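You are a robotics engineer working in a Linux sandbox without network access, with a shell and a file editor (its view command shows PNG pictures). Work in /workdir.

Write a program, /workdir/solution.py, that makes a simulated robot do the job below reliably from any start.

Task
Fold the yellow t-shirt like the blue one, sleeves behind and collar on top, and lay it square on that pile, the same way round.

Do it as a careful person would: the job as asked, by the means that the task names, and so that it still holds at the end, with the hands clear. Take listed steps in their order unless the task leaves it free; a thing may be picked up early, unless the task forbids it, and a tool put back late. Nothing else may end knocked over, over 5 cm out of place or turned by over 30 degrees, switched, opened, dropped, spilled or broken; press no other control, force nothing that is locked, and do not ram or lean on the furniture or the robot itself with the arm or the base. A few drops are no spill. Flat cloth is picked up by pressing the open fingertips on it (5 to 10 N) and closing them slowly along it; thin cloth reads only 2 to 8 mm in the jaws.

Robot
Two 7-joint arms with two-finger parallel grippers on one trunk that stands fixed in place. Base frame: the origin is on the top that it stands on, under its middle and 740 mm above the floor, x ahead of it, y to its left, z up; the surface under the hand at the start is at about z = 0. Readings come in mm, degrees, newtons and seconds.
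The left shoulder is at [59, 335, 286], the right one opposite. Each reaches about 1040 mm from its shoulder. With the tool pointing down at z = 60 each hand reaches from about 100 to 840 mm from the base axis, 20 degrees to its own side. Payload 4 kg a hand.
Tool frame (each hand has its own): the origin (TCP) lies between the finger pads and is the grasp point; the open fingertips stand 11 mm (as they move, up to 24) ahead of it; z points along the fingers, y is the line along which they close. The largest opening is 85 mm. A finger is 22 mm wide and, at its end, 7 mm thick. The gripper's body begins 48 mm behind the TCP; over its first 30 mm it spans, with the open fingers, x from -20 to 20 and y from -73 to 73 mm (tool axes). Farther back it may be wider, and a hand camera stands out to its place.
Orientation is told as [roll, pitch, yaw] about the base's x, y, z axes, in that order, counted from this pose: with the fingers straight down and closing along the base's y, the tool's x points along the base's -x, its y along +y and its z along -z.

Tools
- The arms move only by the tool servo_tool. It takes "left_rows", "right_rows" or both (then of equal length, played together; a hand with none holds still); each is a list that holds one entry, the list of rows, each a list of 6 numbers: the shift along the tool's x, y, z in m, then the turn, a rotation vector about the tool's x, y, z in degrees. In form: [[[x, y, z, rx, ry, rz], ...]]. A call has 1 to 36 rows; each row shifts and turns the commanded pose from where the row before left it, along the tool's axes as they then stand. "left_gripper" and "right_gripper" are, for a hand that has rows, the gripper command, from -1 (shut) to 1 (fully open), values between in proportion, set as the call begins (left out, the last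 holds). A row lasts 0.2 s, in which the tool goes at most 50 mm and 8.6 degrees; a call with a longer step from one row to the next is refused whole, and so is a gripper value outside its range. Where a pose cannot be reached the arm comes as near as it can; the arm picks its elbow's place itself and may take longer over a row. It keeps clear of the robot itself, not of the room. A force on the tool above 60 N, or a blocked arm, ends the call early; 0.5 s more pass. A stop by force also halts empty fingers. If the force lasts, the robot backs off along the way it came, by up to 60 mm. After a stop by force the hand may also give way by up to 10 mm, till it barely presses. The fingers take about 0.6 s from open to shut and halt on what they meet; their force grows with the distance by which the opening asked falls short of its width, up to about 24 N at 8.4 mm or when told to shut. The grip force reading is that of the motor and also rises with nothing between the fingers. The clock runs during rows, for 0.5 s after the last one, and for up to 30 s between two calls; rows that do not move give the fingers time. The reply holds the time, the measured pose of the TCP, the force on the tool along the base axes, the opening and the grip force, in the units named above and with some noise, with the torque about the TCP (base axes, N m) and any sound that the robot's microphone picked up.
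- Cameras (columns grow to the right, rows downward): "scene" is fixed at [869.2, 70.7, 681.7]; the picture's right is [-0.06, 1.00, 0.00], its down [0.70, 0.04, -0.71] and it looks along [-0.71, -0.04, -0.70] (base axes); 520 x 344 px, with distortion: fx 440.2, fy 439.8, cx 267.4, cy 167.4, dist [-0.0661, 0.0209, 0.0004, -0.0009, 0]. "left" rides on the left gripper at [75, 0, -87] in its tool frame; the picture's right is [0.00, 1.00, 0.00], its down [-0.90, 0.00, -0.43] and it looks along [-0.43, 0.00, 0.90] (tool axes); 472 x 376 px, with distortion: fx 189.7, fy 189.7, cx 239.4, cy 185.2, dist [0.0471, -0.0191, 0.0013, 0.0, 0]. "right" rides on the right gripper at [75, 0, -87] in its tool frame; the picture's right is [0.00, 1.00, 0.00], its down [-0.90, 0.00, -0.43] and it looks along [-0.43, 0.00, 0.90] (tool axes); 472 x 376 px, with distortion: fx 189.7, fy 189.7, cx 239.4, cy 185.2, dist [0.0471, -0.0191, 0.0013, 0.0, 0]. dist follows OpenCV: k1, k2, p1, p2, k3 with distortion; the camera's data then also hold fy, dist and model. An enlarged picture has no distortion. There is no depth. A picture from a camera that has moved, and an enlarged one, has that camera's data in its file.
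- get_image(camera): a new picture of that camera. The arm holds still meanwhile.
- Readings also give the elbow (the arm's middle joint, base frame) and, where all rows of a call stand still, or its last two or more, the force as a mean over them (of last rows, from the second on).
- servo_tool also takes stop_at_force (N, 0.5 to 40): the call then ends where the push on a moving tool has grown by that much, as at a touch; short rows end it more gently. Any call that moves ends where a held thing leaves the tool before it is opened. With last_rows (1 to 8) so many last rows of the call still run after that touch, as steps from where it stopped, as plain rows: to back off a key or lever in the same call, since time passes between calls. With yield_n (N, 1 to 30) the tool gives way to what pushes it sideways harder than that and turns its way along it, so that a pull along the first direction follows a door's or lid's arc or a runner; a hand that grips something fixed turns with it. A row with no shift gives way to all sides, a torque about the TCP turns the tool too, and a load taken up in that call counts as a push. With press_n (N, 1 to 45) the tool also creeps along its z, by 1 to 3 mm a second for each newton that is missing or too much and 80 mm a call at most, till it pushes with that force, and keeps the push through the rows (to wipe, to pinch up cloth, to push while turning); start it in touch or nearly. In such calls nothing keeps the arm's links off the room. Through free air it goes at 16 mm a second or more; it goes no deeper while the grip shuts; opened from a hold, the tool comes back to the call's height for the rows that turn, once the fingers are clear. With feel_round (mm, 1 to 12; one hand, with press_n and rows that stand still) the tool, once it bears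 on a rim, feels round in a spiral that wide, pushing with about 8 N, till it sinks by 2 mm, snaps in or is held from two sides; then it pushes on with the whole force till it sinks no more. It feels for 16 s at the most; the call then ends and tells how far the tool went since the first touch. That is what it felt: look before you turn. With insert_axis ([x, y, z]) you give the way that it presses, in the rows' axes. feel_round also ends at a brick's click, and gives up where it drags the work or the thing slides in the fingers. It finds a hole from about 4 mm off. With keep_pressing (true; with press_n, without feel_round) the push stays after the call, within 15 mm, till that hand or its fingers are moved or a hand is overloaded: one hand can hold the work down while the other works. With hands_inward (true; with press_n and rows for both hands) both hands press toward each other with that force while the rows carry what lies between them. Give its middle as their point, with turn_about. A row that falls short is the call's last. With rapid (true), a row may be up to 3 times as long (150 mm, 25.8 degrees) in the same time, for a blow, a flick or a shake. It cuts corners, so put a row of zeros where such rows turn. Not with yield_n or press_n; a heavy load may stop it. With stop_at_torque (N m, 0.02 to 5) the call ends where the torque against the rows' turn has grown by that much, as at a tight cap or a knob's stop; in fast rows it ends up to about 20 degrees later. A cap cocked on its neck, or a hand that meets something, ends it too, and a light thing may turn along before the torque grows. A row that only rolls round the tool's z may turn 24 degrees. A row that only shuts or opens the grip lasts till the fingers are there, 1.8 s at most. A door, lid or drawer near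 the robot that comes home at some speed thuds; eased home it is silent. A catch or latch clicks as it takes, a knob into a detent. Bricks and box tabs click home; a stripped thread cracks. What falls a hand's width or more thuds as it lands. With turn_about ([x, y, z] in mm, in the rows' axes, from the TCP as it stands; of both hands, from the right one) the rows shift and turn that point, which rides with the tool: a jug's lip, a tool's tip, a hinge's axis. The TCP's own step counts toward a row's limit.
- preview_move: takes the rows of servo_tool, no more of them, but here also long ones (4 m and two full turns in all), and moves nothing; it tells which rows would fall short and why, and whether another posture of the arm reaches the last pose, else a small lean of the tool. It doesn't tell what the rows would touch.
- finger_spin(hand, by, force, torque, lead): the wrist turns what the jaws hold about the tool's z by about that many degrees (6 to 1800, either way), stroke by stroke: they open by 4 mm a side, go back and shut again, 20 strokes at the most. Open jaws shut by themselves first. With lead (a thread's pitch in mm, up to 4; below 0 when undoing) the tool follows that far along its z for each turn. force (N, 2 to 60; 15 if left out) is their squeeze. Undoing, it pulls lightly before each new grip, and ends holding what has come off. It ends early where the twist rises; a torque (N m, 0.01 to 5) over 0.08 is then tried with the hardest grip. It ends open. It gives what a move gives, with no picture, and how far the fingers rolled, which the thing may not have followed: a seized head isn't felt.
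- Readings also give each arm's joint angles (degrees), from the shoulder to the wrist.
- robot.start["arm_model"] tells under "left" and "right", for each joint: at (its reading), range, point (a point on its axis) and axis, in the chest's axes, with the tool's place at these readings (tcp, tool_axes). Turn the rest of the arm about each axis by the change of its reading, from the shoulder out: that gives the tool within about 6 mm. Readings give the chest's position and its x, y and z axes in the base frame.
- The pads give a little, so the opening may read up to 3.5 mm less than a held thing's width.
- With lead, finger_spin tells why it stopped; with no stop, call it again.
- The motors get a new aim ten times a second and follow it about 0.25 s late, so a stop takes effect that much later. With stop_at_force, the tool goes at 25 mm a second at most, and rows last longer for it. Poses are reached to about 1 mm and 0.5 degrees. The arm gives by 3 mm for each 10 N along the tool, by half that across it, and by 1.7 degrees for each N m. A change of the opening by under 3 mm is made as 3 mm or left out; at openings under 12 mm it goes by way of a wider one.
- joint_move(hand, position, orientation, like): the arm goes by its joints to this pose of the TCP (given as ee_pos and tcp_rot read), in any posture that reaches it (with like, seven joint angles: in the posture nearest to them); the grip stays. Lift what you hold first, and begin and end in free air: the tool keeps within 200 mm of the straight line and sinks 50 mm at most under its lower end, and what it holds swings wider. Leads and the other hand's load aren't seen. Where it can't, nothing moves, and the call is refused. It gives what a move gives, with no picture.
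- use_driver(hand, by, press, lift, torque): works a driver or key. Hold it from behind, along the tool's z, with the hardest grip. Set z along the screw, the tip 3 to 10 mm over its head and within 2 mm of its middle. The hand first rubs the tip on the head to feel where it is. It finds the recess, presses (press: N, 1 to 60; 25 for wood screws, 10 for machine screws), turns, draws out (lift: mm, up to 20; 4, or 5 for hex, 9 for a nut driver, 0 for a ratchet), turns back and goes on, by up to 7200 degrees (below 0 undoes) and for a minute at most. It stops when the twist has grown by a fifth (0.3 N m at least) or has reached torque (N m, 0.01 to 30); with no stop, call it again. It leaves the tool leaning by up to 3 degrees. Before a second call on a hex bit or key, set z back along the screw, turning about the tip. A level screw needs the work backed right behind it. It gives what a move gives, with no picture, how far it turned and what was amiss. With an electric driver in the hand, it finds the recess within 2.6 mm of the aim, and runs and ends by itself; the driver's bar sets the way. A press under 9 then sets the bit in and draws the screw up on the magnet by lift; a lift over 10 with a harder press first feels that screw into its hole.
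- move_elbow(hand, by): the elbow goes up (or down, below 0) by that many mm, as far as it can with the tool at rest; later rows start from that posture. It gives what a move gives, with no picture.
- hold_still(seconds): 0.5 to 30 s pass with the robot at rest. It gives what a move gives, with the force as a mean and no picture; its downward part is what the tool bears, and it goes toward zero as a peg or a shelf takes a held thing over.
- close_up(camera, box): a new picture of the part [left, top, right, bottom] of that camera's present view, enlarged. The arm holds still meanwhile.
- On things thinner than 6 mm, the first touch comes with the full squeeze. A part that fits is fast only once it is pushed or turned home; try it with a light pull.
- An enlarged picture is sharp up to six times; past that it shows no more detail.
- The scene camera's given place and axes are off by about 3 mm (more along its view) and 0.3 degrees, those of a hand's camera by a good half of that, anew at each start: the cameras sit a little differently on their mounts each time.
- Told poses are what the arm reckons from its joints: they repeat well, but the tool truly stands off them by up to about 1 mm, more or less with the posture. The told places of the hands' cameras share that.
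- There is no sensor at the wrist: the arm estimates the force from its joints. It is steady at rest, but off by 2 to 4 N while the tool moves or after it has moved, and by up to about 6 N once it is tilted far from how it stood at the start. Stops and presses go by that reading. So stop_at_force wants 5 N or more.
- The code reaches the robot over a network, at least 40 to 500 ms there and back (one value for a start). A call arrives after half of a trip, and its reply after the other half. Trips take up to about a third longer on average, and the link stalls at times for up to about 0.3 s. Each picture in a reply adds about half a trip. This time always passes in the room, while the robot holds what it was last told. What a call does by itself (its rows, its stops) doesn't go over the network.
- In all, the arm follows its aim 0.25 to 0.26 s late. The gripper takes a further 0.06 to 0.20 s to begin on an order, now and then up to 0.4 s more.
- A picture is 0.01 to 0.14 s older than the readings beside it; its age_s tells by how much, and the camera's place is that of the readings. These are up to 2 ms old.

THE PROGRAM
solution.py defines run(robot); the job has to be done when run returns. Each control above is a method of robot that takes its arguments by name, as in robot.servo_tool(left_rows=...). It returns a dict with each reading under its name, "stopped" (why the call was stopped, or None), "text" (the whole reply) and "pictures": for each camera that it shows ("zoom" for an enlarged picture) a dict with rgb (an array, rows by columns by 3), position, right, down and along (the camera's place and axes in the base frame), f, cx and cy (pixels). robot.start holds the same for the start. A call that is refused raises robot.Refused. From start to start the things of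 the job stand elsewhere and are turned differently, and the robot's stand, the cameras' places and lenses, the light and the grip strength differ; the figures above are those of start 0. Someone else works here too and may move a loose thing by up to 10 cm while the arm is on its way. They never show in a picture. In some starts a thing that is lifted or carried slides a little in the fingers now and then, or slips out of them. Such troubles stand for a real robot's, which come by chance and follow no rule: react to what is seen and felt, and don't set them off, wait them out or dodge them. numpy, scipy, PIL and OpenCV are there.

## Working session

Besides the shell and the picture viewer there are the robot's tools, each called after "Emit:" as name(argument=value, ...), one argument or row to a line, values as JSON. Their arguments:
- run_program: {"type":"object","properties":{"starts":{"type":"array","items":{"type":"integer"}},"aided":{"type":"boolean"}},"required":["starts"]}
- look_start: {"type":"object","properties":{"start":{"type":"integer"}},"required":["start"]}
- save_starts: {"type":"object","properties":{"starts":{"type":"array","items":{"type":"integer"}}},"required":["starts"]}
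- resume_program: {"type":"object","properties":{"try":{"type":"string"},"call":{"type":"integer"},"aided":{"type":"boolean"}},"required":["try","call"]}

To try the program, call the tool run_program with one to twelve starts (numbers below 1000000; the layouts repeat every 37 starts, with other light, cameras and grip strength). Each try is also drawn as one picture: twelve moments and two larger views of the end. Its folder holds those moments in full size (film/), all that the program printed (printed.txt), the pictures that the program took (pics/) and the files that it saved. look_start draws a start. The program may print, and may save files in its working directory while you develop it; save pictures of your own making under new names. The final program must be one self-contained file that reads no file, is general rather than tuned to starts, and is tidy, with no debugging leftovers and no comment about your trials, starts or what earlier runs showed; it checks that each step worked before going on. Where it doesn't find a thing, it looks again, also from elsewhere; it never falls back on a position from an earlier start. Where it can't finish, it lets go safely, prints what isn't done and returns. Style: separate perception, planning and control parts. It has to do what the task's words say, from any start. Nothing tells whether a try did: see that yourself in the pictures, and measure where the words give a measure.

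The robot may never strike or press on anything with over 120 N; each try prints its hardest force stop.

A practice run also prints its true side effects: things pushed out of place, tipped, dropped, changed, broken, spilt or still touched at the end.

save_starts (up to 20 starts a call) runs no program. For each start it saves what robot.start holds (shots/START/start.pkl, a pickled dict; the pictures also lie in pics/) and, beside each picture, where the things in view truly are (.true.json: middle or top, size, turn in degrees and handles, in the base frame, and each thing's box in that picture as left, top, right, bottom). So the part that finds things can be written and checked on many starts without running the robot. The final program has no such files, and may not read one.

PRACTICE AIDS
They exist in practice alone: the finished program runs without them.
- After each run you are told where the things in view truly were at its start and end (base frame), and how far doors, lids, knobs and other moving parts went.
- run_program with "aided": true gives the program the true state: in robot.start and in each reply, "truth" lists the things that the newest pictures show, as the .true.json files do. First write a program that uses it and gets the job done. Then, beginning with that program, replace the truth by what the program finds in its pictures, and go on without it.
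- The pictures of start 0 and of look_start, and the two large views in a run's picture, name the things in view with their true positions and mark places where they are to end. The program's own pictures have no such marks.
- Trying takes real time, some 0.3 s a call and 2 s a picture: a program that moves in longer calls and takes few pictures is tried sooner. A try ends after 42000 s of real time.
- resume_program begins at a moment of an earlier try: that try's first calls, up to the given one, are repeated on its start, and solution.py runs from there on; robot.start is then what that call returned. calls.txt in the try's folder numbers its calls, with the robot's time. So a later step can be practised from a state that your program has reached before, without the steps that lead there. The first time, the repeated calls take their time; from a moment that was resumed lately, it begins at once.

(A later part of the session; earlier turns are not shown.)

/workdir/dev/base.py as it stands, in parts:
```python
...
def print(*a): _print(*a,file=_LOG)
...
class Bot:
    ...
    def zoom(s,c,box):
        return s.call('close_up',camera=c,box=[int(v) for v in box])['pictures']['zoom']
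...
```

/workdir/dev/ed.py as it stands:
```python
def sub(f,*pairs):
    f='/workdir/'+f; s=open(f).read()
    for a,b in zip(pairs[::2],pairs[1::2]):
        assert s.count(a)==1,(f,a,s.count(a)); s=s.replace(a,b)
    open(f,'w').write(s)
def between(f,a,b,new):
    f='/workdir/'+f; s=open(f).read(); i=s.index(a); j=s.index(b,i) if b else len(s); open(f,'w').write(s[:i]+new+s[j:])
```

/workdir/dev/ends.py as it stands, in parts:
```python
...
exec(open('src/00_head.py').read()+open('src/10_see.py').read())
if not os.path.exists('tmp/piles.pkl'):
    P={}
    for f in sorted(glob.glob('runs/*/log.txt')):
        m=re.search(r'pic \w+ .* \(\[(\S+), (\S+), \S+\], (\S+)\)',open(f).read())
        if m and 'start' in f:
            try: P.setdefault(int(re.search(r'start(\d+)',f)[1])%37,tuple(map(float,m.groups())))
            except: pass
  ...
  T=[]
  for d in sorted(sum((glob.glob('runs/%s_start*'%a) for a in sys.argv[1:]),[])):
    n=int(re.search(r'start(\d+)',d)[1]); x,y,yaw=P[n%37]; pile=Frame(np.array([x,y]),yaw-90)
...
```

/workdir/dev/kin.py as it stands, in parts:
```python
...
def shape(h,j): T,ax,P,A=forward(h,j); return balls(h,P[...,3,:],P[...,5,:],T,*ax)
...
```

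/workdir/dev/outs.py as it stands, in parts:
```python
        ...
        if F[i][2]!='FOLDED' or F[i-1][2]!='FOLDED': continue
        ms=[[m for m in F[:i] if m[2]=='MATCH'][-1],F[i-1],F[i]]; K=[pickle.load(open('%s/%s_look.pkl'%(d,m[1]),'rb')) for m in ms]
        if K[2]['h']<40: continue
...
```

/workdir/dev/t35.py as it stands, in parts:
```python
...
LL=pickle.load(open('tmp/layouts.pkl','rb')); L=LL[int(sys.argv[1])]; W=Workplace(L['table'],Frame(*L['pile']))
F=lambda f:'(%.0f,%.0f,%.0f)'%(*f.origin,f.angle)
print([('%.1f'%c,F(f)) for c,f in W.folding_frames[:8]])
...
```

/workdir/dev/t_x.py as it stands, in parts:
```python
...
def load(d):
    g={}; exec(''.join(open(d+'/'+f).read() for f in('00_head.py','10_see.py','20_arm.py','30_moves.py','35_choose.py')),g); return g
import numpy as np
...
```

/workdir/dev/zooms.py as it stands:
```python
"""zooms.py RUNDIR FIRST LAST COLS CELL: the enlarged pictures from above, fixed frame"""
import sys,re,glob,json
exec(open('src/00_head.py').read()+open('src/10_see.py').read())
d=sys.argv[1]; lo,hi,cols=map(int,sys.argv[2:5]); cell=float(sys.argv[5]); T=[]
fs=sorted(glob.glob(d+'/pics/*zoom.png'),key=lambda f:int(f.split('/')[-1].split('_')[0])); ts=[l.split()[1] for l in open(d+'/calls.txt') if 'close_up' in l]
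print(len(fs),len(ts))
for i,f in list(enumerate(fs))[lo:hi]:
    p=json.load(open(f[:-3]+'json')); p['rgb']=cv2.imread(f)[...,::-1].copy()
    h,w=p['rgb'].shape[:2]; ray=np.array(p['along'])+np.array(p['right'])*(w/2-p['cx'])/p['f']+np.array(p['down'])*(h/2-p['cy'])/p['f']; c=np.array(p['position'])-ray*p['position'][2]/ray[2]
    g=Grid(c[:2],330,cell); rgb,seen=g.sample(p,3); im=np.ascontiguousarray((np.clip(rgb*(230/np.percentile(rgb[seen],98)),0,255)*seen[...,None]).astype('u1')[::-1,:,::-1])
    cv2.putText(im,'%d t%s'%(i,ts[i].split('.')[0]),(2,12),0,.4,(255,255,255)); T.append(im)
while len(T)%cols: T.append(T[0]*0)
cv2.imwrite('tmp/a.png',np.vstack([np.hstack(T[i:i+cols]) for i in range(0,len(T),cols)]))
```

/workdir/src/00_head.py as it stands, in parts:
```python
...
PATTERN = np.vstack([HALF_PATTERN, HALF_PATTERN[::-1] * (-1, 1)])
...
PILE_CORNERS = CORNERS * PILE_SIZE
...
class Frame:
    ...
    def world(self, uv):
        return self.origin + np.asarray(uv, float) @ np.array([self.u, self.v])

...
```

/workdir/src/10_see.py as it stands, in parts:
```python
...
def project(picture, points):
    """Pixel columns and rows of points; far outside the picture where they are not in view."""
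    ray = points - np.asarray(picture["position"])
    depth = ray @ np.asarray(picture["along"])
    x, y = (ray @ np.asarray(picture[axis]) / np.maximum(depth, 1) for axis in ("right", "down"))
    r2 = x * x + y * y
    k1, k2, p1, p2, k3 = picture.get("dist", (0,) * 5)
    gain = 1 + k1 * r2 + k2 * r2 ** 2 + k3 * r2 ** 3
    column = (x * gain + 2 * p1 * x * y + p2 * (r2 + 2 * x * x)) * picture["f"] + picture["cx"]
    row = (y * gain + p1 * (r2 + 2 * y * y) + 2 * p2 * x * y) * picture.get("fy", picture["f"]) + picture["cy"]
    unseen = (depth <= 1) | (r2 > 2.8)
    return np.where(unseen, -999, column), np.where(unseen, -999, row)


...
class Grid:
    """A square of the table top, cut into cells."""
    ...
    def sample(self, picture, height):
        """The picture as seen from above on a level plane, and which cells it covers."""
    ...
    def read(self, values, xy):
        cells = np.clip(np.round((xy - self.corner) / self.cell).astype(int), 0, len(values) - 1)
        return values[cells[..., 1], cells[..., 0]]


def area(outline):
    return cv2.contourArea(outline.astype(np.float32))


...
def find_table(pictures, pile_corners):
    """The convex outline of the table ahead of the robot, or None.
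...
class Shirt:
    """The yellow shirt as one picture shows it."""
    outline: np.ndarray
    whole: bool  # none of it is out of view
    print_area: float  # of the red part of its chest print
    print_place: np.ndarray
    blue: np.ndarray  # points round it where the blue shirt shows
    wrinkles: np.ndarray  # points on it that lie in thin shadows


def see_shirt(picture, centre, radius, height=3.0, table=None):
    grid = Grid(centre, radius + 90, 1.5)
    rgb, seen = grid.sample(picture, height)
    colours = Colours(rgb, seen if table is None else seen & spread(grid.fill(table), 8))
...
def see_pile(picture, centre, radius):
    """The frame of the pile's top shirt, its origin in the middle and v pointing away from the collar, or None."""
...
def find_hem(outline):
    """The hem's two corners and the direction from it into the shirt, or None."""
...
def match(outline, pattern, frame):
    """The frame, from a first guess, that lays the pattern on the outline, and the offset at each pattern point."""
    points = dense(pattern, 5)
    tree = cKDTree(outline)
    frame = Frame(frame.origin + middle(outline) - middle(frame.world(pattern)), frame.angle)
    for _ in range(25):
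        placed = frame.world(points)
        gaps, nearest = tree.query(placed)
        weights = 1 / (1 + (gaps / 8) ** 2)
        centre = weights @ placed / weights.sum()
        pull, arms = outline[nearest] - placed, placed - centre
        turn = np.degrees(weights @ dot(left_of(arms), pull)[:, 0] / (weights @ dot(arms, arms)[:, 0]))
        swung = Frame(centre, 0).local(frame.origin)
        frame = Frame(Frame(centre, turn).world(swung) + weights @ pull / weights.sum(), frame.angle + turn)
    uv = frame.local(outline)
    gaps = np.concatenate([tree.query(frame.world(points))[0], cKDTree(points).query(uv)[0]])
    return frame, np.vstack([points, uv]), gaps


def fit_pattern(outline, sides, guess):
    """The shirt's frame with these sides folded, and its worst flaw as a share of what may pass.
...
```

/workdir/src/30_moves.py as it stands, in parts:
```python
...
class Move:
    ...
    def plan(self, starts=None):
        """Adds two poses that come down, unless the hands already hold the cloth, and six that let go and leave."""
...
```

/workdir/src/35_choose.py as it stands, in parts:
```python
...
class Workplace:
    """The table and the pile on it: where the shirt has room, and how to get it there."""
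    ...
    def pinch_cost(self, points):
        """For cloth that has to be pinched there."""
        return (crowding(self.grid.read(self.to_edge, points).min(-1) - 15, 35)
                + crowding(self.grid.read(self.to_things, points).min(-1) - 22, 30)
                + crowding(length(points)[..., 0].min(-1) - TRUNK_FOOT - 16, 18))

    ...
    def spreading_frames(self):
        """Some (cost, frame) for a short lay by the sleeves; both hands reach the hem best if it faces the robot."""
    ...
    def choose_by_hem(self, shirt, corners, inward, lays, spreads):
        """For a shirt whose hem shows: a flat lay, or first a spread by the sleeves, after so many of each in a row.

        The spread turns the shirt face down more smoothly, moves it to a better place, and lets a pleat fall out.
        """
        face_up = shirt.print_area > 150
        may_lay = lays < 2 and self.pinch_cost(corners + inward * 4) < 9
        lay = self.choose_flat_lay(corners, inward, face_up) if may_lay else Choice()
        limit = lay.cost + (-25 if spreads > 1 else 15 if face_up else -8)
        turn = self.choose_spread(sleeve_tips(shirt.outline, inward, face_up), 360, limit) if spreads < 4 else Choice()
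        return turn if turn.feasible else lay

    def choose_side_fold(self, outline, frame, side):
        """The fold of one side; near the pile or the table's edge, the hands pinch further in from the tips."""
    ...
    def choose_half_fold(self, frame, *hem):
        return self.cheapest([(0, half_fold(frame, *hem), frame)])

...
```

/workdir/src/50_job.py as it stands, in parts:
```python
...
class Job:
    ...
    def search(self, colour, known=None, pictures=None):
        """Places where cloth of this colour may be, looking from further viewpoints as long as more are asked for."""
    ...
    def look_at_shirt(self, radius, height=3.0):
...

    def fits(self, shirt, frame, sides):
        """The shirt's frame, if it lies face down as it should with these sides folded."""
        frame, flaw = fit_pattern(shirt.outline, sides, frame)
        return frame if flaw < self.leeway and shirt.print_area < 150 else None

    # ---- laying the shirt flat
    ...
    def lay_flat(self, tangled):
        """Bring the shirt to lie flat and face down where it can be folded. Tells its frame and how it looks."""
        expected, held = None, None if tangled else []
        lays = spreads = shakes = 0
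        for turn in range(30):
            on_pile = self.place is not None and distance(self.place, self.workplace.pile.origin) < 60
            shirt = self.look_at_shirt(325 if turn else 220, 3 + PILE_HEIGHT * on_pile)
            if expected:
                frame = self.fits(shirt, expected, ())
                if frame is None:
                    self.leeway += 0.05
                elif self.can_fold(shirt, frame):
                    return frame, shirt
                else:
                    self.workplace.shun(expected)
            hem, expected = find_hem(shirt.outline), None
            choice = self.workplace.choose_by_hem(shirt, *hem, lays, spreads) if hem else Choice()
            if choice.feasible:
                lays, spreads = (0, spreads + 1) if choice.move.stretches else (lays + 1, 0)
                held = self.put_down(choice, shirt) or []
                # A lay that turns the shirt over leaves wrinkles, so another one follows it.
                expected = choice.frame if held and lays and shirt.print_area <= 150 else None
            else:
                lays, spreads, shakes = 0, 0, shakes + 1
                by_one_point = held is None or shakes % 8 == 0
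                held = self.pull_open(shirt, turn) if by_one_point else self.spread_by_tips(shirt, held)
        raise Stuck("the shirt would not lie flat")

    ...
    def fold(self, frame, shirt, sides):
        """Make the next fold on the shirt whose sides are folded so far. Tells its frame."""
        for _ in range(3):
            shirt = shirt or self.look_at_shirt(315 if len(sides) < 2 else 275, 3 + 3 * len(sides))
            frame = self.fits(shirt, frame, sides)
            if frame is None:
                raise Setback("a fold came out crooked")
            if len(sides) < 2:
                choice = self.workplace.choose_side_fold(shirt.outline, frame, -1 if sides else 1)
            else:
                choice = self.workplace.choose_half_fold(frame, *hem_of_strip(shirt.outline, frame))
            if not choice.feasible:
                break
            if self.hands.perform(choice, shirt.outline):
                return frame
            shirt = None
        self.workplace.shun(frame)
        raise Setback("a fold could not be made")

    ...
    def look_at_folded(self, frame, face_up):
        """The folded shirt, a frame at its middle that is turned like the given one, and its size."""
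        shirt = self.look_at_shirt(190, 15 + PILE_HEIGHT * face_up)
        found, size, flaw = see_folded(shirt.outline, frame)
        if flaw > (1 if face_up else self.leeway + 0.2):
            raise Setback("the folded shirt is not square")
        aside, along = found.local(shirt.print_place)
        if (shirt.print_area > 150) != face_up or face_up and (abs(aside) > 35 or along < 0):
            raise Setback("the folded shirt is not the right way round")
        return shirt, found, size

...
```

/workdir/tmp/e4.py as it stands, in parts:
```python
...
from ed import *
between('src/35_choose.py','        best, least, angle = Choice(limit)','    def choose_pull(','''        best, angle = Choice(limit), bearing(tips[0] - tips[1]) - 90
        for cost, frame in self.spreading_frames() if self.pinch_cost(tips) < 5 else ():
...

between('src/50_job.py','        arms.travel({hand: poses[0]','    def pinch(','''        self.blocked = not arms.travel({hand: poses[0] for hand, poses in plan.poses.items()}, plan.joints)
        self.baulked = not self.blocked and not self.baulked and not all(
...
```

View /workdir/tmp/a.png

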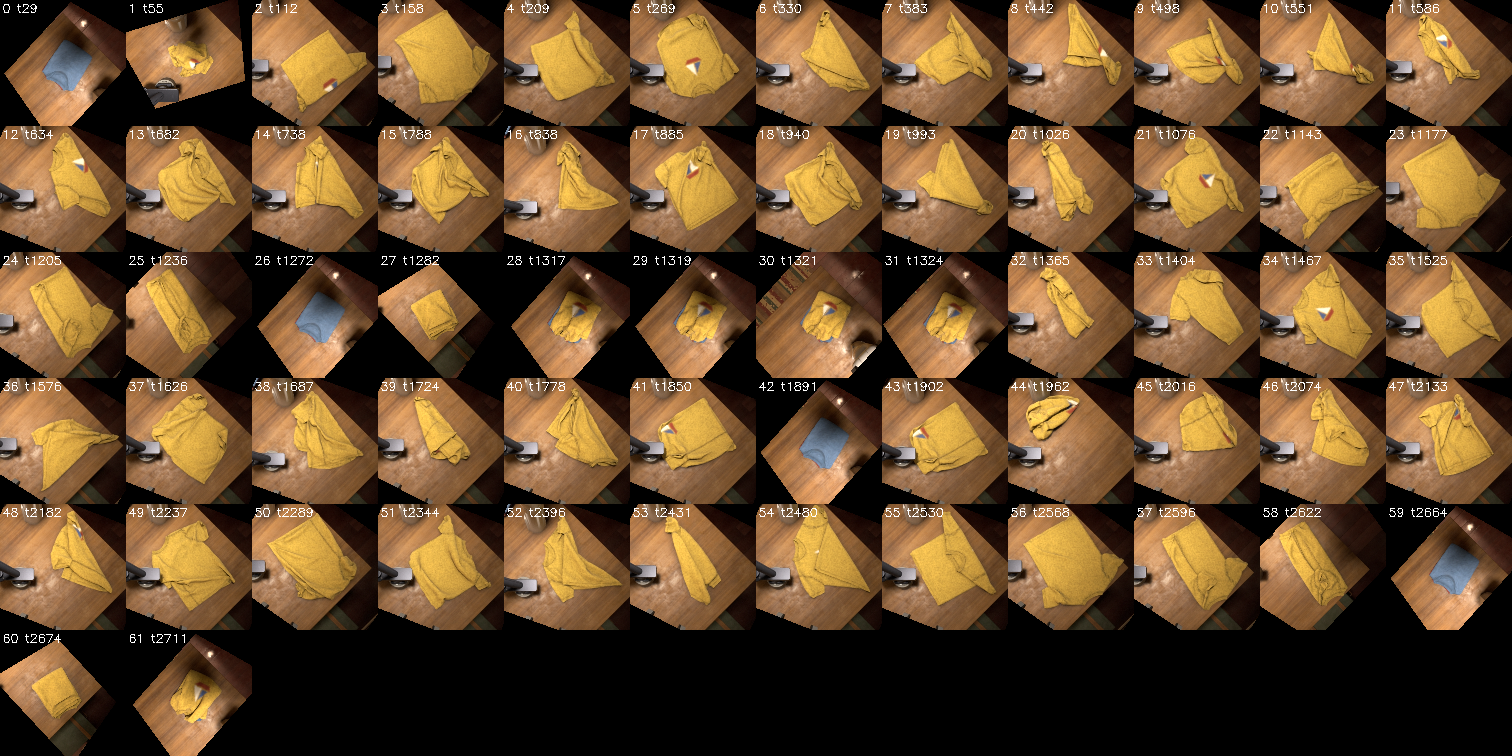

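```bash
cd /workdir && ls runs/043_start2483/pics | grep png | head -8 | tr '\n' ' '; cat > dev/t_replay.py <<'EOF'
"""t_replay.py RUNDIR FIRST LAST: what the program sees and chooses at these enlarged pictures"""
import sys,re,glob,json,pickle
exec(''.join(open('src/'+f).read() for f in('00_head.py','10_see.py','20_arm.py','30_moves.py','35_choose.py')))
d=sys.argv[1]; lo,hi=map(int,sys.argv[2:4]); key=lambda f:int(f.split('/')[-1].split('_')[0])
def load(f):
    p=json.load(open(f[:-3]+'json')); p['rgb']=cv2.imread(f)[...,::-1].copy(); return p
def centre(p):
    h,w=p['rgb'].shape[:2]; ray=np.array(p['along'])+np.array(p['right'])*(w/2-p['cx'])/p['f']+np.array(p['down'])*(h/2-p['cy'])/p['f']; return (np.array(p['position'])-ray*p['position'][2]/ray[2])[:2]
fs=sorted(glob.glob(d+'/pics/*zoom.png'),key=key)
x,y,yaw=pickle.load(open('tmp/piles.pkl','rb'))[int(re.search(r'start(\d+)',d)[1])%37]; pile=see_pile(load(fs[0]),np.array([x,y]),210)
sv=[dict(load(f),free_rows=.545*376) for f in sorted(glob.glob(d+'/pics/*left.png')+glob.glob(d+'/pics/*right.png'),key=key) if key(f)>0][:2]
table=find_table(sv,pile.world(PILE_CORNERS)); W=Workplace(table,pile); F=lambda f:'(%.0f,%.0f,%.0f)'%(*f.origin,f.angle)
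print(table.round().tolist(),F(pile),[('%.1f'%c,F(f)) for c,f in W.folding_frames[:4]],[('%.1f'%c,F(f)) for c,f in W.spreading_frames()[:4]])
T=[]
for i in range(lo,hi):
    p=load(fs[i]); s=see_shirt(p,centre(p),325,3,table)
    if not s: continue
    fr,flaw=min((fit_pattern(s.outline,(),f) for c,f in W.folding_frames[:6]),key=lambda e:e[1]); hem=find_hem(s.outline)
    msg='%d area %d whole %d print %d flaw %.2f %s hem %s'%(i,area(s.outline),s.whole,s.print_area,flaw,F(fr),hem and (hem[0].round().tolist(),round(float(W.pinch_cost(hem[0]+hem[1]*4)),1)))
    if flaw<1.2: msg+=' folds %s'%[round(c.plan.cost,1) if c.plan else None for c in [W.choose_side_fold(s.outline,fr,k) for k in(-1,1)]+[W.choose_half_fold(fr)]]
    print(msg,flush=True)
    g=Grid((300,0),400,2.7); rgb,seen=g.sample(p,3); im=np.ascontiguousarray((np.clip(rgb*(230/np.percentile(rgb[seen],98)),0,255)*seen[...,None]).astype('u1')[...,::-1]); c=lambda q:np.round((np.asarray(q)-g.corner)/g.cell).astype(int)
    cv2.polylines(im,[c(s.outline)],True,(0,255,0),1); cv2.polylines(im,[c(table)],True,(255,255,255),1)
    if flaw<2: cv2.polylines(im,[c(fr.world(PATTERN))],True,(255,0,0),1)
    im=np.ascontiguousarray(im[::-1]); cv2.putText(im,str(i),(2,12),0,.45,(255,255,255)); T.append(im)
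while len(T)%5: T.append(T[0]*0)
cv2.imwrite('tmp/a.png',np.vstack([np.hstack(T[i:i+5]) for i in range(0,len(T),5)]))
EOF
OMP_NUM_THREADS=1 python3 dev/t_replay.py runs/043_start2483 2 12
```

```text
000_left.png 000_right.png 000_scene.png 005_left.png 006_right.png 007_scene.png 011_left.png 012_zoom.png [[617.0, 20.0], [36.0, 600.0], [-40.0, 600.0], [-40.0, -600.0], [-25.0, -600.0]] (-117,493,58) [('59.8', '(355,-129,120)'), ('62.1', '(415,-153,120)'), ('64.0', '(443,-179,125)'), ('64.3', '(308,-227,100)')] [('0.0', '(375,67,200)'), ('0.0', '(357,34,190)'), ('0.0', '(347,-11,175)'), ('0.0', '(390,87,210)')]
2 area 90053 whole 1 print 717 flaw 8.43 (448,-153,128) hem ([[365.0, 214.0], [116.0, 34.0]], 0.2)
3 area 142084 whole 1 print 0 flaw 0.51 (431,-143,122) hem ([[335.0, 303.0], [68.0, 147.0]], 10.2) folds [1.2, 1.3, 0.8]
4 area 102626 whole 1 print 0 flaw 4.66 (331,-140,119) hem None
5 area 124016 whole 1 print 670 flaw 2.25 (271,-117,107) hem None
6 area 71354 whole 1 print 0 flaw 7.72 (333,-113,100) hem None
7 area 72093 whole 1 print 0 flaw 9.27 (362,-118,124) hem None
8 area 49480 whole 1 print 164 flaw 10.05 (425,-32,124) hem None
9 area 68369 whole 1 print 258 flaw 8.14 (392,-82,126) hem None
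10 area 46227 whole 1 print 72 flaw 11.57 (417,-72,119) hem None
11 area 50304 whole 1 print 243 flaw 10.45 (311,-92,102) hem None
```

View /workdir/tmp/a.png

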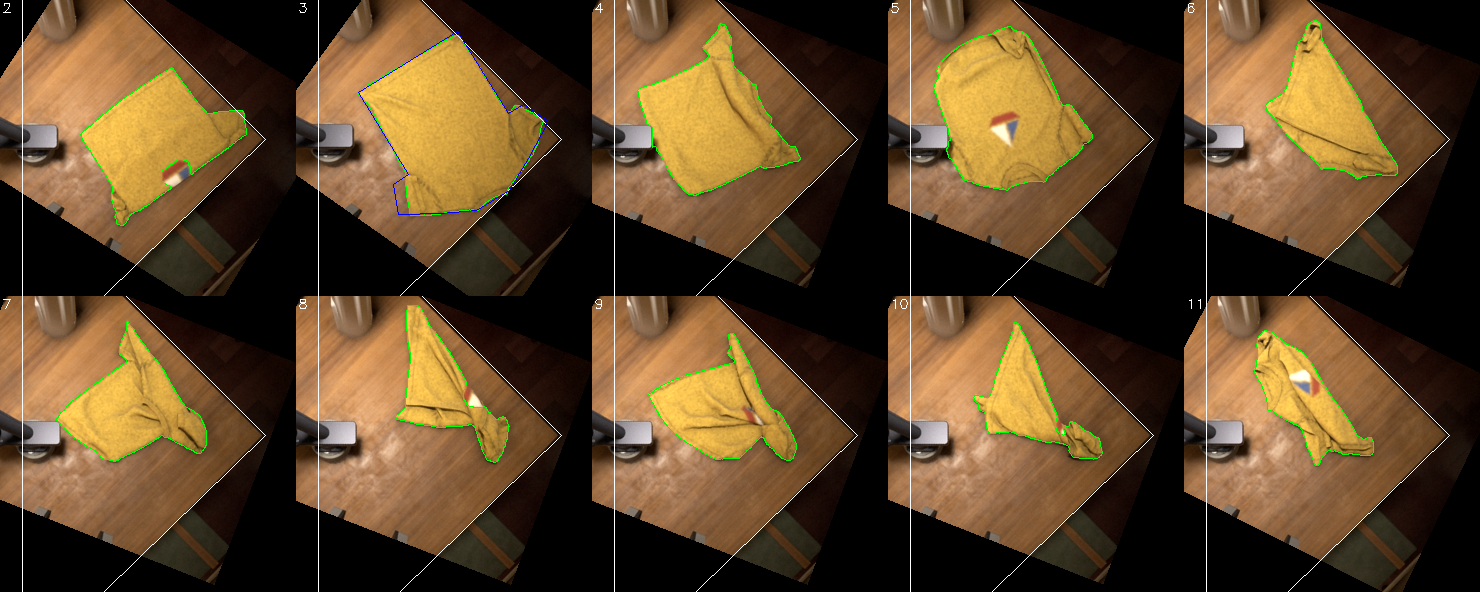

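```bash
cd /workdir && python3 dev/zooms.py runs/043_start2481 1 200 9 4.0 && cp tmp/a.png tmp/b.png && python3 dev/zooms.py runs/043_start2490 1 200 9 4.0 && python3 -c "
import cv2,numpy as np
cv2.imwrite('tmp/a.png',np.vstack([cv2.imread('tmp/b.png'),cv2.imread('tmp/a.png')]))"
```

```text
14 14
17 17
```

View /workdir/tmp/a.png

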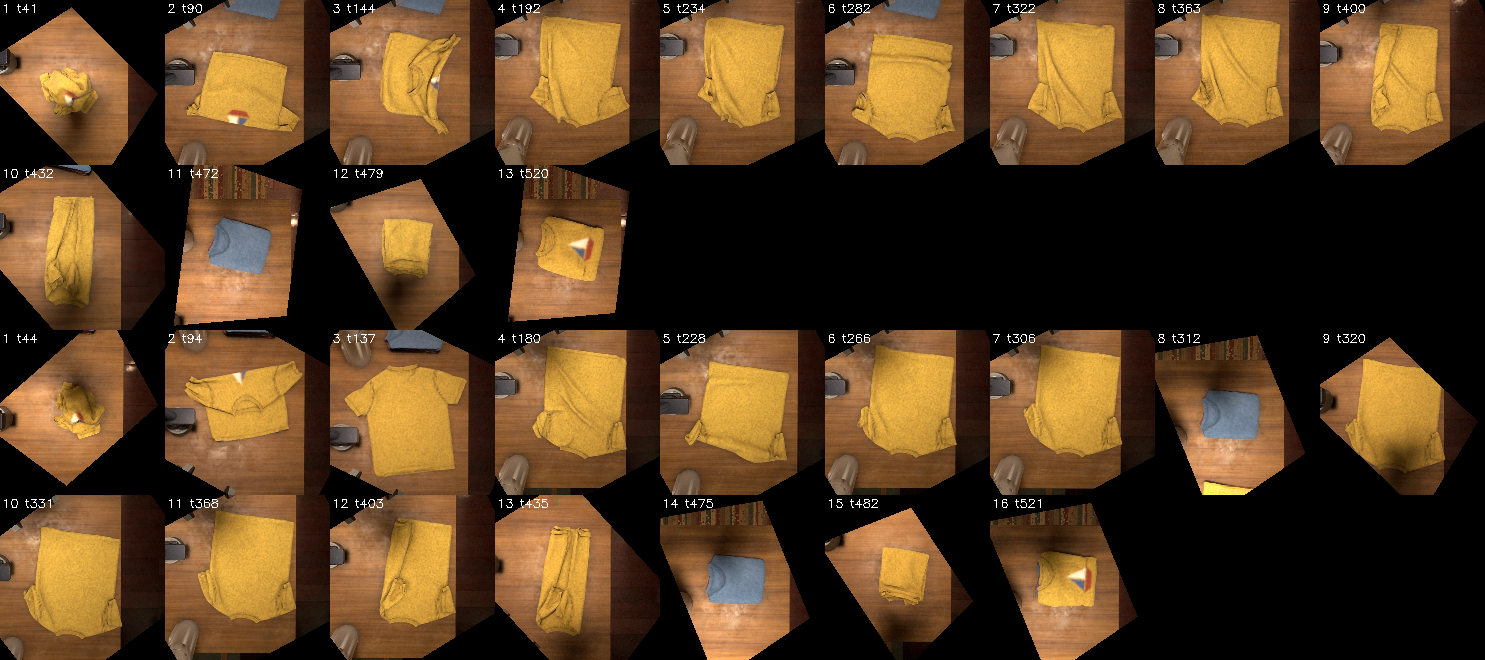

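```bash
cd /workdir && OMP_NUM_THREADS=1 python3 dev/t_replay.py runs/043_start2490 2 8 && cp tmp/a.png tmp/b.png && OMP_NUM_THREADS=1 python3 dev/t_replay.py runs/043_start2481 2 9 | cut -c1-260
```

```text
[[502.0, -419.0], [502.0, 600.0], [-40.0, 600.0], [-40.0, -409.0]] (278,425,357) [('10.5', '(251,302,275)'), ('10.7', '(256,-299,80)'), ('11.8', '(277,-206,95)'), ('11.9', '(277,206,265)')] [('0.0', '(269,-125,95)'), ('0.0', '(269,125,265)'), ('0.0', '(292,-87,100)'), ('0.0', '(292,87,260)')]
2 area 93345 whole 1 print 0 flaw 8.00 (210,-98,73) hem ([[140.0, -67.0], [434.0, -21.0]], 0.0)
3 area 147960 whole 1 print 0 flaw 0.58 (231,297,277) hem ([[128.0, -144.0], [443.0, -114.0]], 0.0) folds [1.3, 1.4, 15.0]
4 area 130300 whole 1 print 0 flaw 1.25 (301,-300,85) hem ([[487.0, 104.0], [179.0, 153.0]], 2.2)
5 area 118426 whole 1 print 0 flaw 3.51 (264,-279,86) hem ([[459.0, 101.0], [141.0, 153.0]], 0.0)
6 area 132391 whole 1 print 0 flaw 1.32 (279,-293,83) hem ([[484.0, 106.0], [175.0, 157.0]], 2.2)
7 area 133610 whole 1 print 0 flaw 1.04 (277,-292,82) hem ([[489.0, 109.0], [177.0, 161.0]], 2.9) folds [0.9, 0.4, 2.2]
[[502.0, -570.0], [502.0, 600.0], [-40.0, 600.0], [-40.0, -570.0]] (289,307,346) [('11.2', '(263,-338,85)'), ('14.1', '(480,-224,155)'), ('19.4', '(449,-341,145)'), ('20.1', '(386,-395,130)')] [('0.0', '(269,125,265)'), ('0.0', '(269,-137,95)'), ('0.0', '(292,
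2 area 90363 whole 1 print 684 flaw 6.28 (487,-167,164) hem ([[429.0, 14.0], [135.0, 74.0]], 0.0)
3 area 76866 whole 1 print 0 flaw 8.11 (472,-184,146) hem ([[181.0, 131.0], [148.0, -157.0]], 0.0)
4 area 127591 whole 1 print 0 flaw 1.33 (265,-326,85) hem ([[463.0, 82.0], [150.0, 112.0]], 0.1)
5 area 119299 whole 1 print 0 flaw 2.22 (264,-330,85) hem ([[454.0, 77.0], [146.0, 110.0]], 0.0)
6 area 132649 whole 1 print 0 flaw 1.59 (246,-291,83) hem ([[452.0, 95.0], [140.0, 146.0]], 0.0)
7 area 128209 whole 1 print 0 flaw 1.29 (277,-345,86) hem ([[455.0, 72.0], [148.0, 106.0]], 0.0)
8 area 129146 whole 1 print 0 flaw 1.01 (275,-324,86) hem ([[459.0, 82.0], [152.0, 126.0]], 0.0) folds [1.2, 1.3, 2.4]
```

```bash
cd /workdir && python3 - <<'EOF'
import sys; sys.path.insert(0,'dev')
from ed import *
sub('src/50_job.py',
'''    def fits(self, shirt, frame, sides):
        """The shirt's frame, if it lies face down as it should with these sides folded."""
        frame, flaw = fit_pattern(shirt.outline, sides, frame)
        return frame if flaw < self.leeway and shirt.print_area < 150 else None
''','''    def fits(self, shirt, frame, sides, strict=False):
        """The shirt's frame, if it lies face down as it should with these sides folded."""
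        frame, flaw = fit_pattern(shirt.outline, sides, frame)
        return frame if flaw < self.leeway * (0.65 if strict else 1) and not shirt.face_up else None
''',
'''        expected, held = None, None if tangled else []
''','''        expected, turned_over = None, False
        held = None if tangled else []
''',
'''                frame = self.fits(shirt, expected, ())
''','''                # A lay that turns the shirt over tends to leave wrinkles, so it has to fit more closely.
                frame = self.fits(shirt, expected, (), strict=turned_over)
''',
'''                # A lay that turns the shirt over leaves wrinkles, so another one follows it.
                expected = choice.frame if held and lays and shirt.print_area <= 150 else None
''','''                expected, turned_over = choice.frame if held and lays else None, shirt.face_up
''',
'''        """Make the next fold on the shirt whose sides are folded so far. Tells its frame."""
        for _ in range(3):
            shirt = shirt or self.look_at_shirt(315 if len(sides) < 2 else 275, 3 + 3 * len(sides))
            frame = self.fits(shirt, frame, sides)
''','''        """Make the next fold on the shirt whose sides are folded so far; look first unless it is given. Tells its frame."""
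        for _ in range(3):
            if shirt is None:
                shirt = self.look_at_shirt(315 if len(sides) < 2 else 275, 3 + 3 * len(sides))
                frame = self.fits(shirt, frame, sides)
''',
'''        if (shirt.print_area > 150) != face_up or face_up''','''        if shirt.face_up != face_up or face_up''')
sub('src/50_job.py','''"""Make the next fold on the shirt whose sides are folded so far; look first unless it is given. Tells its frame."""''',
'''"""Make the next fold, these sides being done; look at the shirt first unless it is given. Tells its frame."""''')
sub('src/10_see.py','''    wrinkles: np.ndarray  # points on it that lie in thin shadows
''','''    wrinkles: np.ndarray  # points on it that lie in thin shadows

    @property
    def face_up(self):
        return self.print_area > 150
''')
sub('src/35_choose.py','''        face_up = shirt.print_area > 150
        may_lay''','''        face_up = shirt.face_up
        may_lay''')
EOF
grep -n "print_area" src/*.py; python3 dev/lint.py | grep -v attr; sed -n '/def lay_flat/,/def fold_up/p' src/50_job.py; cat src/*.py > solution.py; python3 -c "import solution"
```

```text
src/10_see.py:199:    print_area: float  # of the red part of its chest print
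src/10_see.py:206:        return self.print_area > 150
1721 lines; longest 120 ; >120: 0
    def lay_flat(self, tangled):
        """Bring the shirt to lie flat and face down where it can be folded. Tells its frame and how it looks."""
        expected, turned_over = None, False
        held = None if tangled else []
        lays = spreads = shakes = 0
        for turn in range(30):
            on_pile = self.place is not None and distance(self.place, self.workplace.pile.origin) < 60
            shirt = self.look_at_shirt(325 if turn else 220, 3 + PILE_HEIGHT * on_pile)
            if expected:
                # A lay that turns the shirt over tends to leave wrinkles, so it has to fit more closely.
                frame = self.fits(shirt, expected, (), strict=turned_over)
                if frame is None:
                    self.leeway += 0.05
                elif self.can_fold(shirt, frame):
                    return frame, shirt
                else:
                    self.workplace.shun(expected)
            hem, expected = find_hem(shirt.outline), None
            choice = self.workplace.choose_by_hem(shirt, *hem, lays, spreads) if hem else Choice()
            if choice.feasible:
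                lays, spreads = (0, spreads + 1) if choice.move.stretches else (lays + 1, 0)
                held = self.put_down(choice, shirt) or []
                expected, turned_over = choice.frame if held and lays else None, shirt.face_up
            else:
                lays, spreads, shakes = 0, 0, shakes + 1
                by_one_point = held is None or shakes % 8 == 0
                held = self.pull_open(shirt, turn) if by_one_point else self.spread_by_tips(shirt, held)
        raise Stuck("the shirt would not lie flat")

    # ---- folding

    def fold(self, frame, shirt, sides):
        """Make the next fold, these sides being done; look at the shirt first unless it is given. Tells its frame."""
        for _ in range(3):
            if shirt is None:
                shirt = self.look_at_shirt(315 if len(sides) < 2 else 275, 3 + 3 * len(sides))
                frame = self.fits(shirt, frame, sides)
            if frame is None:
                raise Setback("a fold came out crooked")
            if len(sides) < 2:
                choice = self.workplace.choose_side_fold(shirt.outline, frame, -1 if sides else 1)
            else:
                choice = self.workplace.choose_half_fold(frame, *hem_of_strip(shirt.outline, frame))
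            if not choice.feasible:
                break
            if self.hands.perform(choice, shirt.outline):
                return frame
            shirt = None
        self.workplace.shun(frame)
        raise Setback("a fold could not be made")

    def fold_up(self, tangled):
```

```bash
cd /workdir && cat > dev/t_icp.py <<'EOF'
import sys,re,glob,pickle
S=open('src/00_head.py').read()+open('src/10_see.py').read(); G={}
for n in (25,50,120): G[n]={}; exec(S.replace('for _ in range(25):','for _ in range(%d):'%n),G[n])
import numpy as np
g=G[25]; D=[]
for d in sorted(sum((glob.glob('runs/%s_start*'%a) for a in sys.argv[1:]),[])):
    L=open(d+'/log.txt').read()
    for m in re.finditer(r'HEMLAY.*?\((\S+)\) rest.*?SHIRT (k\d+)[^\n]*\n  MATCH [^\n]*\n  flaw (\S+)',L,re.S):
        if float(m[3])>1.2: continue
        k=pickle.load(open('%s/%s_look.pkl'%(d,m[2]),'rb')); o=g['see_shirt'](k['p'],k['c'],k['r'],k['h'],k['table']).outline; a=eval(m[1]); f0=g['Frame'](np.array(a[:2],float),a[2])
        f={n:G[n]['fit_pattern'](o,(),f0) for n in G}; f['2x']=g['fit_pattern'](o,(),f[25][0]); P=g['PATTERN']
        D.append([abs(f[n][0].world(P)-f[120][0].world(P)).max() for n in (25,'2x',50)]+[f[n][1]-f[120][1] for n in (25,'2x',50)])
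D=np.array(D); print(len(D)); print('median',np.median(D,0).round(2)); print('90%',np.percentile(D,90,0).round(2)); print('max',D.max(0).round(2))
EOF
OMP_NUM_THREADS=1 python3 dev/t_icp.py 034 035 036 041 042
```

```text
62
median [ 0.01  0.19  0.    0.   -0.    0.  ]
90% [2.37 1.12 0.   0.   0.01 0.  ]
max [7.81 2.41 1.33 0.05 0.02 0.01]
```

```bash
cd /workdir && sed -i 's/for _ in range(25):/for _ in range(50):/' src/10_see.py && grep -c "range(50)" src/10_see.py && cat src/*.py > solution.py && python3 -c "import solution"
```

```text
1
```

Emit:
run_program(
  starts=[2491,2492,2493,2494,2495,2496,2497,2498,2499,2500,2501,2502],
)

```text
start 2491: the program ran to its end; ended at 337 s after 116 calls; force stops 0; side effects: none; picture: runs/044_start2491/film.png
truly, at the start (base frame, mm): yellow t-shirt middle [341.0, -167.0, 31.0], its own corners (two of the hem, then the upper outer ends) [[367.0, -185.0, 2.0], [356.0, -157.0, 1.0], [364.0, -63.0, 1.0], [272.0, -246.0, 2.0]], the middle of its top edge [290.0, -154.0, 2.0], 21% lying open; folded blue t-shirt middle [591.0, 104.0, 31.0], turned 69.0 degrees; folded red t-shirt middle [585.0, 116.0, 10.0], turned 66.0 degrees
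truly, at the end (base frame, mm): yellow t-shirt middle [605.0, 99.0, 55.0], its own corners (two of the hem, then the upper outer ends) [[513.0, 87.0, 46.0], [539.0, 165.0, 48.0], [553.0, 71.0, 57.0], [590.0, 163.0, 64.0]], the middle of its top edge [487.0, 132.0, 43.0], 29% lying open
The yellow shirt lies folded on the pile.

start 2492: the program ran to its end; ended at 401 s after 145 calls; force stops 0; side effects: none; picture: runs/044_start2492/film.png
truly, at the start (base frame, mm): yellow t-shirt middle [227.0, 52.0, 31.0], its own corners (two of the hem, then the upper outer ends) [[257.0, 40.0, 2.0], [239.0, 64.0, 1.0], [227.0, 158.0, 1.0], [177.0, -40.0, 2.0]], the middle of its top edge [175.0, 54.0, 2.0], 21% lying open; folded blue t-shirt middle [591.0, 277.0, 31.0], turned 45.0 degrees; folded red t-shirt middle [590.0, 291.0, 10.0], turned 42.0 degrees
truly, at the end (base frame, mm): yellow t-shirt middle [603.0, 277.0, 56.0], its own corners (two of the hem, then the upper outer ends) [[517.0, 295.0, 52.0], [570.0, 328.0, 56.0], [598.0, 302.0, 57.0], [608.0, 326.0, 70.0]], the middle of its top edge [510.0, 360.0, 43.0], 29% lying open; folded blue t-shirt middle [591.0, 277.0, 31.0], turned 45.0 degrees
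The yellow shirt lies folded on the pile.

start 2493: the program ran to its end; ended at 274 s after 97 calls; force stops 0; side effects: none; picture: runs/044_start2493/film.png
truly, at the start (base frame, mm): yellow t-shirt middle [80.0, -134.0, 31.0], its own corners (two of the hem, then the upper outer ends) [[61.0, -160.0, 2.0], [89.0, -149.0, 1.0], [183.0, -162.0, 1.0], [5.0, -61.0, 2.0]], the middle of its top edge [96.0, -84.0, 2.0], 21% lying open; folded blue t-shirt middle [372.0, -454.0, 31.0], turned -16.0 degrees; folded red t-shirt middle [384.0, -449.0, 10.0], turned -18.0 degrees
truly, at the end (base frame, mm): yellow t-shirt middle [361.0, -468.0, 53.0], its own corners (two of the hem, then the upper outer ends) [[349.0, -381.0, 49.0], [424.0, -408.0, 50.0], [338.0, -406.0, 52.0], [424.0, -436.0, 57.0]], the middle of its top edge [363.0, -348.0, 43.0], 28% lying open; folded blue t-shirt middle [372.0, -454.0, 31.0], turned -16.0 degrees; folded red t-shirt middle [384.0, -449.0, 10.0], turned -18.0 degrees
The yellow shirt lies folded on the pile.

start 2494: the program ran to its end; ended at 291 s after 99 calls; force stops 0; side effects: none; picture: runs/044_start2494/film.png
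truly, at the start (base frame, mm): yellow t-shirt middle [300.0, -208.0, 31.0], its own corners (two of the hem, then the upper outer ends) [[319.0, -233.0, 2.0], [317.0, -203.0, 1.0], [354.0, -116.0, 1.0], [210.0, -262.0, 2.0]], the middle of its top edge [256.0, -180.0, 2.0], 21% lying open; folded blue t-shirt middle [498.0, 50.0, 31.0], turned 42.0 degrees; folded red t-shirt middle [499.0, 65.0, 10.0], turned 40.0 degrees
truly, at the end (base frame, mm): yellow t-shirt middle [512.0, 39.0, 57.0], its own corners (two of the hem, then the upper outer ends) [[438.0, 97.0, 46.0], [477.0, 110.0, 49.0], [515.0, 44.0, 64.0], [517.0, 103.0, 60.0]], the middle of its top edge [423.0, 120.0, 43.0], 26% lying open
The yellow shirt lies folded on the pile.

start 2495: the program ran to its end; ended at 309 s after 116 calls; force stops 0; side effects: none; picture: runs/044_start2495/film.png
truly, at the start (base frame, mm): yellow t-shirt middle [199.0, -140.0, 31.0], its own corners (two of the hem, then the upper outer ends) [[219.0, -166.0, 2.0], [216.0, -136.0, 1.0], [254.0, -49.0, 1.0], [109.0, -193.0, 2.0]], the middle of its top edge [155.0, -112.0, 2.0], 21% lying open; folded blue t-shirt middle [551.0, 191.0, 31.0], turned 33.0 degrees; folded red t-shirt middle [555.0, 206.0, 10.0], turned 30.0 degrees
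truly, at the end (base frame, mm): yellow t-shirt middle [564.0, 175.0, 56.0], its own corners (two of the hem, then the upper outer ends) [[494.0, 238.0, 46.0], [552.0, 276.0, 46.0], [524.0, 189.0, 55.0], [569.0, 224.0, 72.0]], the middle of its top edge [507.0, 270.0, 43.0], 26% lying open
The yellow shirt lies folded on the pile.

start 2496: the program ran to its end; ended at 306 s after 99 calls; force stops 0; side effects: none; picture: runs/044_start2496/film.png
truly, at the start (base frame, mm): yellow t-shirt middle [376.0, -13.0, 31.0], its own corners (two of the hem, then the upper outer ends) [[401.0, 8.0, 2.0], [371.0, 4.0, 1.0], [282.0, 37.0, 1.0], [434.0, -100.0, 2.0]], the middle of its top edge [350.0, -58.0, 2.0], 21% lying open; folded blue t-shirt middle [409.0, 347.0, 31.0], turned 73.0 degrees; folded red t-shirt middle [402.0, 357.0, 10.0], turned 70.0 degrees
truly, at the end (base frame, mm): yellow t-shirt middle [419.0, 342.0, 55.0], its own corners (two of the hem, then the upper outer ends) [[338.0, 342.0, 53.0], [358.0, 396.0, 55.0], [387.0, 331.0, 50.0], [392.0, 392.0, 69.0]], the middle of its top edge [297.0, 358.0, 43.0], 29% lying open; folded blue t-shirt middle [409.0, 347.0, 31.0], turned 73.0 degrees
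The yellow shirt lies folded on the pile.

start 2497: the program ran to its end; ended at 328 s after 115 calls; force stops 0; side effects: none; picture: runs/044_start2497/film.png
truly, at the start (base frame, mm): yellow t-shirt middle [383.0, -88.0, 31.0], its own corners (two of the hem, then the upper outer ends) [[414.0, -79.0, 2.0], [385.0, -71.0, 1.0], [316.0, -6.0, 1.0], [402.0, -192.0, 2.0]], the middle of its top edge [342.0, -120.0, 2.0], 20% lying open; folded blue t-shirt middle [369.0, 241.0, 31.0], turned 59.0 degrees; folded red t-shirt middle [366.0, 249.0, 10.0], turned 56.0 degrees
truly, at the end (base frame, mm): yellow t-shirt middle [381.0, 236.0, 57.0], its own corners (two of the hem, then the upper outer ends) [[287.0, 266.0, 49.0], [346.0, 288.0, 51.0], [340.0, 228.0, 56.0], [369.0, 289.0, 59.0]], the middle of its top edge [265.0, 284.0, 43.0], 28% lying open; folded blue t-shirt middle [369.0, 241.0, 31.0], turned 59.0 degrees; folded red t-shirt middle [366.0, 249.0, 10.0], turned 56.0 degrees
The yellow shirt lies folded on the pile.

start 2498: the program ran to its end; ended at 290 s after 98 calls; force stops 0; side effects: none; picture: runs/044_start2498/film.png
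truly, at the start (base frame, mm): yellow t-shirt middle [245.0, -158.0, 31.0], its own corners (two of the hem, then the upper outer ends) [[275.0, -169.0, 2.0], [257.0, -145.0, 1.0], [242.0, -52.0, 1.0], [197.0, -251.0, 2.0]], the middle of its top edge [192.0, -157.0, 2.0], 21% lying open; folded blue t-shirt middle [482.0, 48.0, 31.0], turned 74.0 degrees; folded red t-shirt middle [477.0, 61.0, 10.0], turned 72.0 degrees
truly, at the end (base frame, mm): yellow t-shirt middle [488.0, 50.0, 57.0], its own corners (two of the hem, then the upper outer ends) [[406.0, 52.0, 60.0], [428.0, 108.0, 58.0], [427.0, 22.0, 53.0], [457.0, 96.0, 61.0]], the middle of its top edge [368.0, 64.0, 39.0], 28% lying open
The yellow shirt lies folded on the pile.

start 2499: the program ran to its end; ended at 357 s after 127 calls; force stops 0; side effects: none; picture: runs/044_start2499/film.png
truly, at the start (base frame, mm): yellow t-shirt middle [397.0, -216.0, 31.0], its own corners (two of the hem, then the upper outer ends) [[426.0, -203.0, 2.0], [396.0, -198.0, 1.0], [320.0, -142.0, 1.0], [428.0, -316.0, 2.0]], the middle of its top edge [359.0, -252.0, 2.0], 21% lying open; folded blue t-shirt middle [470.0, 228.0, 31.0], turned 81.0 degrees; folded red t-shirt middle [461.0, 243.0, 10.0], turned 79.0 degrees
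truly, at the end (base frame, mm): yellow t-shirt middle [479.0, 228.0, 55.0], its own corners (two of the hem, then the upper outer ends) [[387.0, 185.0, 52.0], [414.0, 288.0, 48.0], [420.0, 248.0, 53.0], [444.0, 143.0, 67.0]], the middle of its top edge [363.0, 253.0, 43.0], 27% lying open; folded blue t-shirt middle [470.0, 228.0, 31.0], turned 81.0 degrees; folded red t-shirt middle [461.0, 243.0, 10.0], turned 79.0 degrees
The yellow shirt lies folded on the pile.

start 2500: the program ran to its end; ended at 490 s after 145 calls; force stops 0; side effects: none; picture: runs/044_start2500/film.png
truly, at the start (base frame, mm): yellow t-shirt middle [335.0, -112.0, 31.0], its own corners (two of the hem, then the upper outer ends) [[361.0, -92.0, 2.0], [331.0, -95.0, 1.0], [243.0, -58.0, 1.0], [390.0, -201.0, 2.0]], the middle of its top edge [308.0, -156.0, 2.0], 21% lying open; folded blue t-shirt middle [439.0, 199.0, 31.0], turned 83.0 degrees; folded red t-shirt middle [430.0, 215.0, 10.0], turned 80.0 degrees
truly, at the end (base frame, mm): yellow t-shirt middle [451.0, 195.0, 56.0], its own corners (two of the hem, then the upper outer ends) [[374.0, 146.0, 47.0], [394.0, 247.0, 51.0], [394.0, 161.0, 51.0], [399.0, 212.0, 70.0]], the middle of its top edge [326.0, 209.0, 43.0], 29% lying open; folded blue t-shirt middle [439.0, 199.0, 31.0], turned 83.0 degrees; folded red t-shirt middle [430.0, 215.0, 10.0], turned 80.0 degrees
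A move was broken off: fell short
The yellow shirt lies folded on the pile.

start 2501: the program ran to its end; ended at 349 s after 126 calls; force stops 0; side effects: none; picture: runs/044_start2501/film.png
truly, at the start (base frame, mm): yellow t-shirt middle [313.0, 6.0, 31.0], its own corners (two of the hem, then the upper outer ends) [[346.0, 7.0, 2.0], [320.0, 22.0, 1.0], [271.0, 104.0, 1.0], [304.0, -98.0, 2.0]], the middle of its top edge [265.0, -13.0, 2.0], 21% lying open
truly, at the end (base frame, mm): yellow t-shirt middle [321.0, 397.0, 56.0], its own corners (two of the hem, then the upper outer ends) [[243.0, 363.0, 49.0], [236.0, 437.0, 50.0], [259.0, 394.0, 50.0], [266.0, 394.0, 69.0]], the middle of its top edge [196.0, 386.0, 43.0], 29% lying open
The yellow shirt lies folded on the pile.

start 2502: the program ran to its end; ended at 316 s after 99 calls; force stops 0; side effects: none; picture: runs/044_start2502/film.png
truly, at the start (base frame, mm): yellow t-shirt middle [438.0, -13.0, 31.0], its own corners (two of the hem, then the upper outer ends) [[468.0, -1.0, 2.0], [438.0, 4.0, 1.0], [364.0, 64.0, 1.0], [465.0, -114.0, 2.0]], the middle of its top edge [399.0, -48.0, 2.0], 21% lying open; folded blue t-shirt middle [456.0, 332.0, 31.0], turned 108.0 degrees; folded red t-shirt middle [442.0, 332.0, 10.0], turned 105.0 degrees
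truly, at the end (base frame, mm): yellow t-shirt middle [465.0, 343.0, 54.0], its own corners (two of the hem, then the upper outer ends) [[401.0, 270.0, 48.0], [377.0, 339.0, 51.0], [425.0, 326.0, 53.0], [416.0, 378.0, 59.0]], the middle of its top edge [356.0, 299.0, 43.0], 28% lying open; folded blue t-shirt middle [456.0, 332.0, 31.0], turned 108.0 degrees; folded red t-shirt middle [442.0, 332.0, 10.0], turned 105.0 degrees
The yellow shirt lies folded on the pile.
```

```bash
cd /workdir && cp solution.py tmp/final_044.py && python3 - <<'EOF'
import pickle
P=pickle.load(open('tmp/piles.pkl','rb')); print('missing',[n for n in range(37) if n not in P])
P.update({12:(591,104,69),13:(591,277,45),14:(372,-454,-16),15:(498,50,42),16:(551,191,33),17:(409,347,73),18:(369,241,59),19:(482,48,74),20:(470,228,81),21:(439,199,83),23:(456,332,108)})
pickle.dump(P,open('tmp/piles.pkl','wb')); print('missing',[n for n in range(37) if n not in P])
EOF
python3 dev/ends.py 044
```

```text
missing [26, 27, 29, 30]
missing [26, 27, 29, 30]
2491 L12 size [181. 229.] edges [ 2. -5.  6.  4.] turn 2 out 6 wrinkles 22
2492 L13 size [183. 232.] edges [  7. -12.   6.  -1.] turn 4 out 3 wrinkles 5
2493 L14 size [182. 226.] edges [-19.   1. -13.  12.] turn 4 out 7 wrinkles 5
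2494 L15 size [171. 220.] edges [9. 4. 1. 2.] turn 1 out 7 wrinkles 19
2495 L16 size [185. 213.] edges [ 2. 23.  5. 12.] turn 1 out 6 wrinkles 19
2496 L17 size [183. 227.] edges [-7. -7. -3.  2.] turn 4 out 7 wrinkles 20
2497 L18 size [179. 225.] edges [ 4. -2.  0. -1.] turn -0 out 4 wrinkles 8
2498 L19 size [176. 228.] edges [-1. -6.  2. -1.] turn 2 out 7 wrinkles 8
2499 L20 size [180. 227.] edges [-5. -3.  3. -1.] turn -0 out 13 wrinkles 7
2500 L21 size [178. 236.] edges [-10.  -2.  -3.  11.] turn -0 out 14 wrinkles 5
2501 L22 size [184. 231.] edges [ 2. -6.  5.  4.] turn 4 out 4 wrinkles 12
2502 L23 size [179. 227.] edges [5. 1. 8. 3.] turn 1 out 9 wrinkles 12
```

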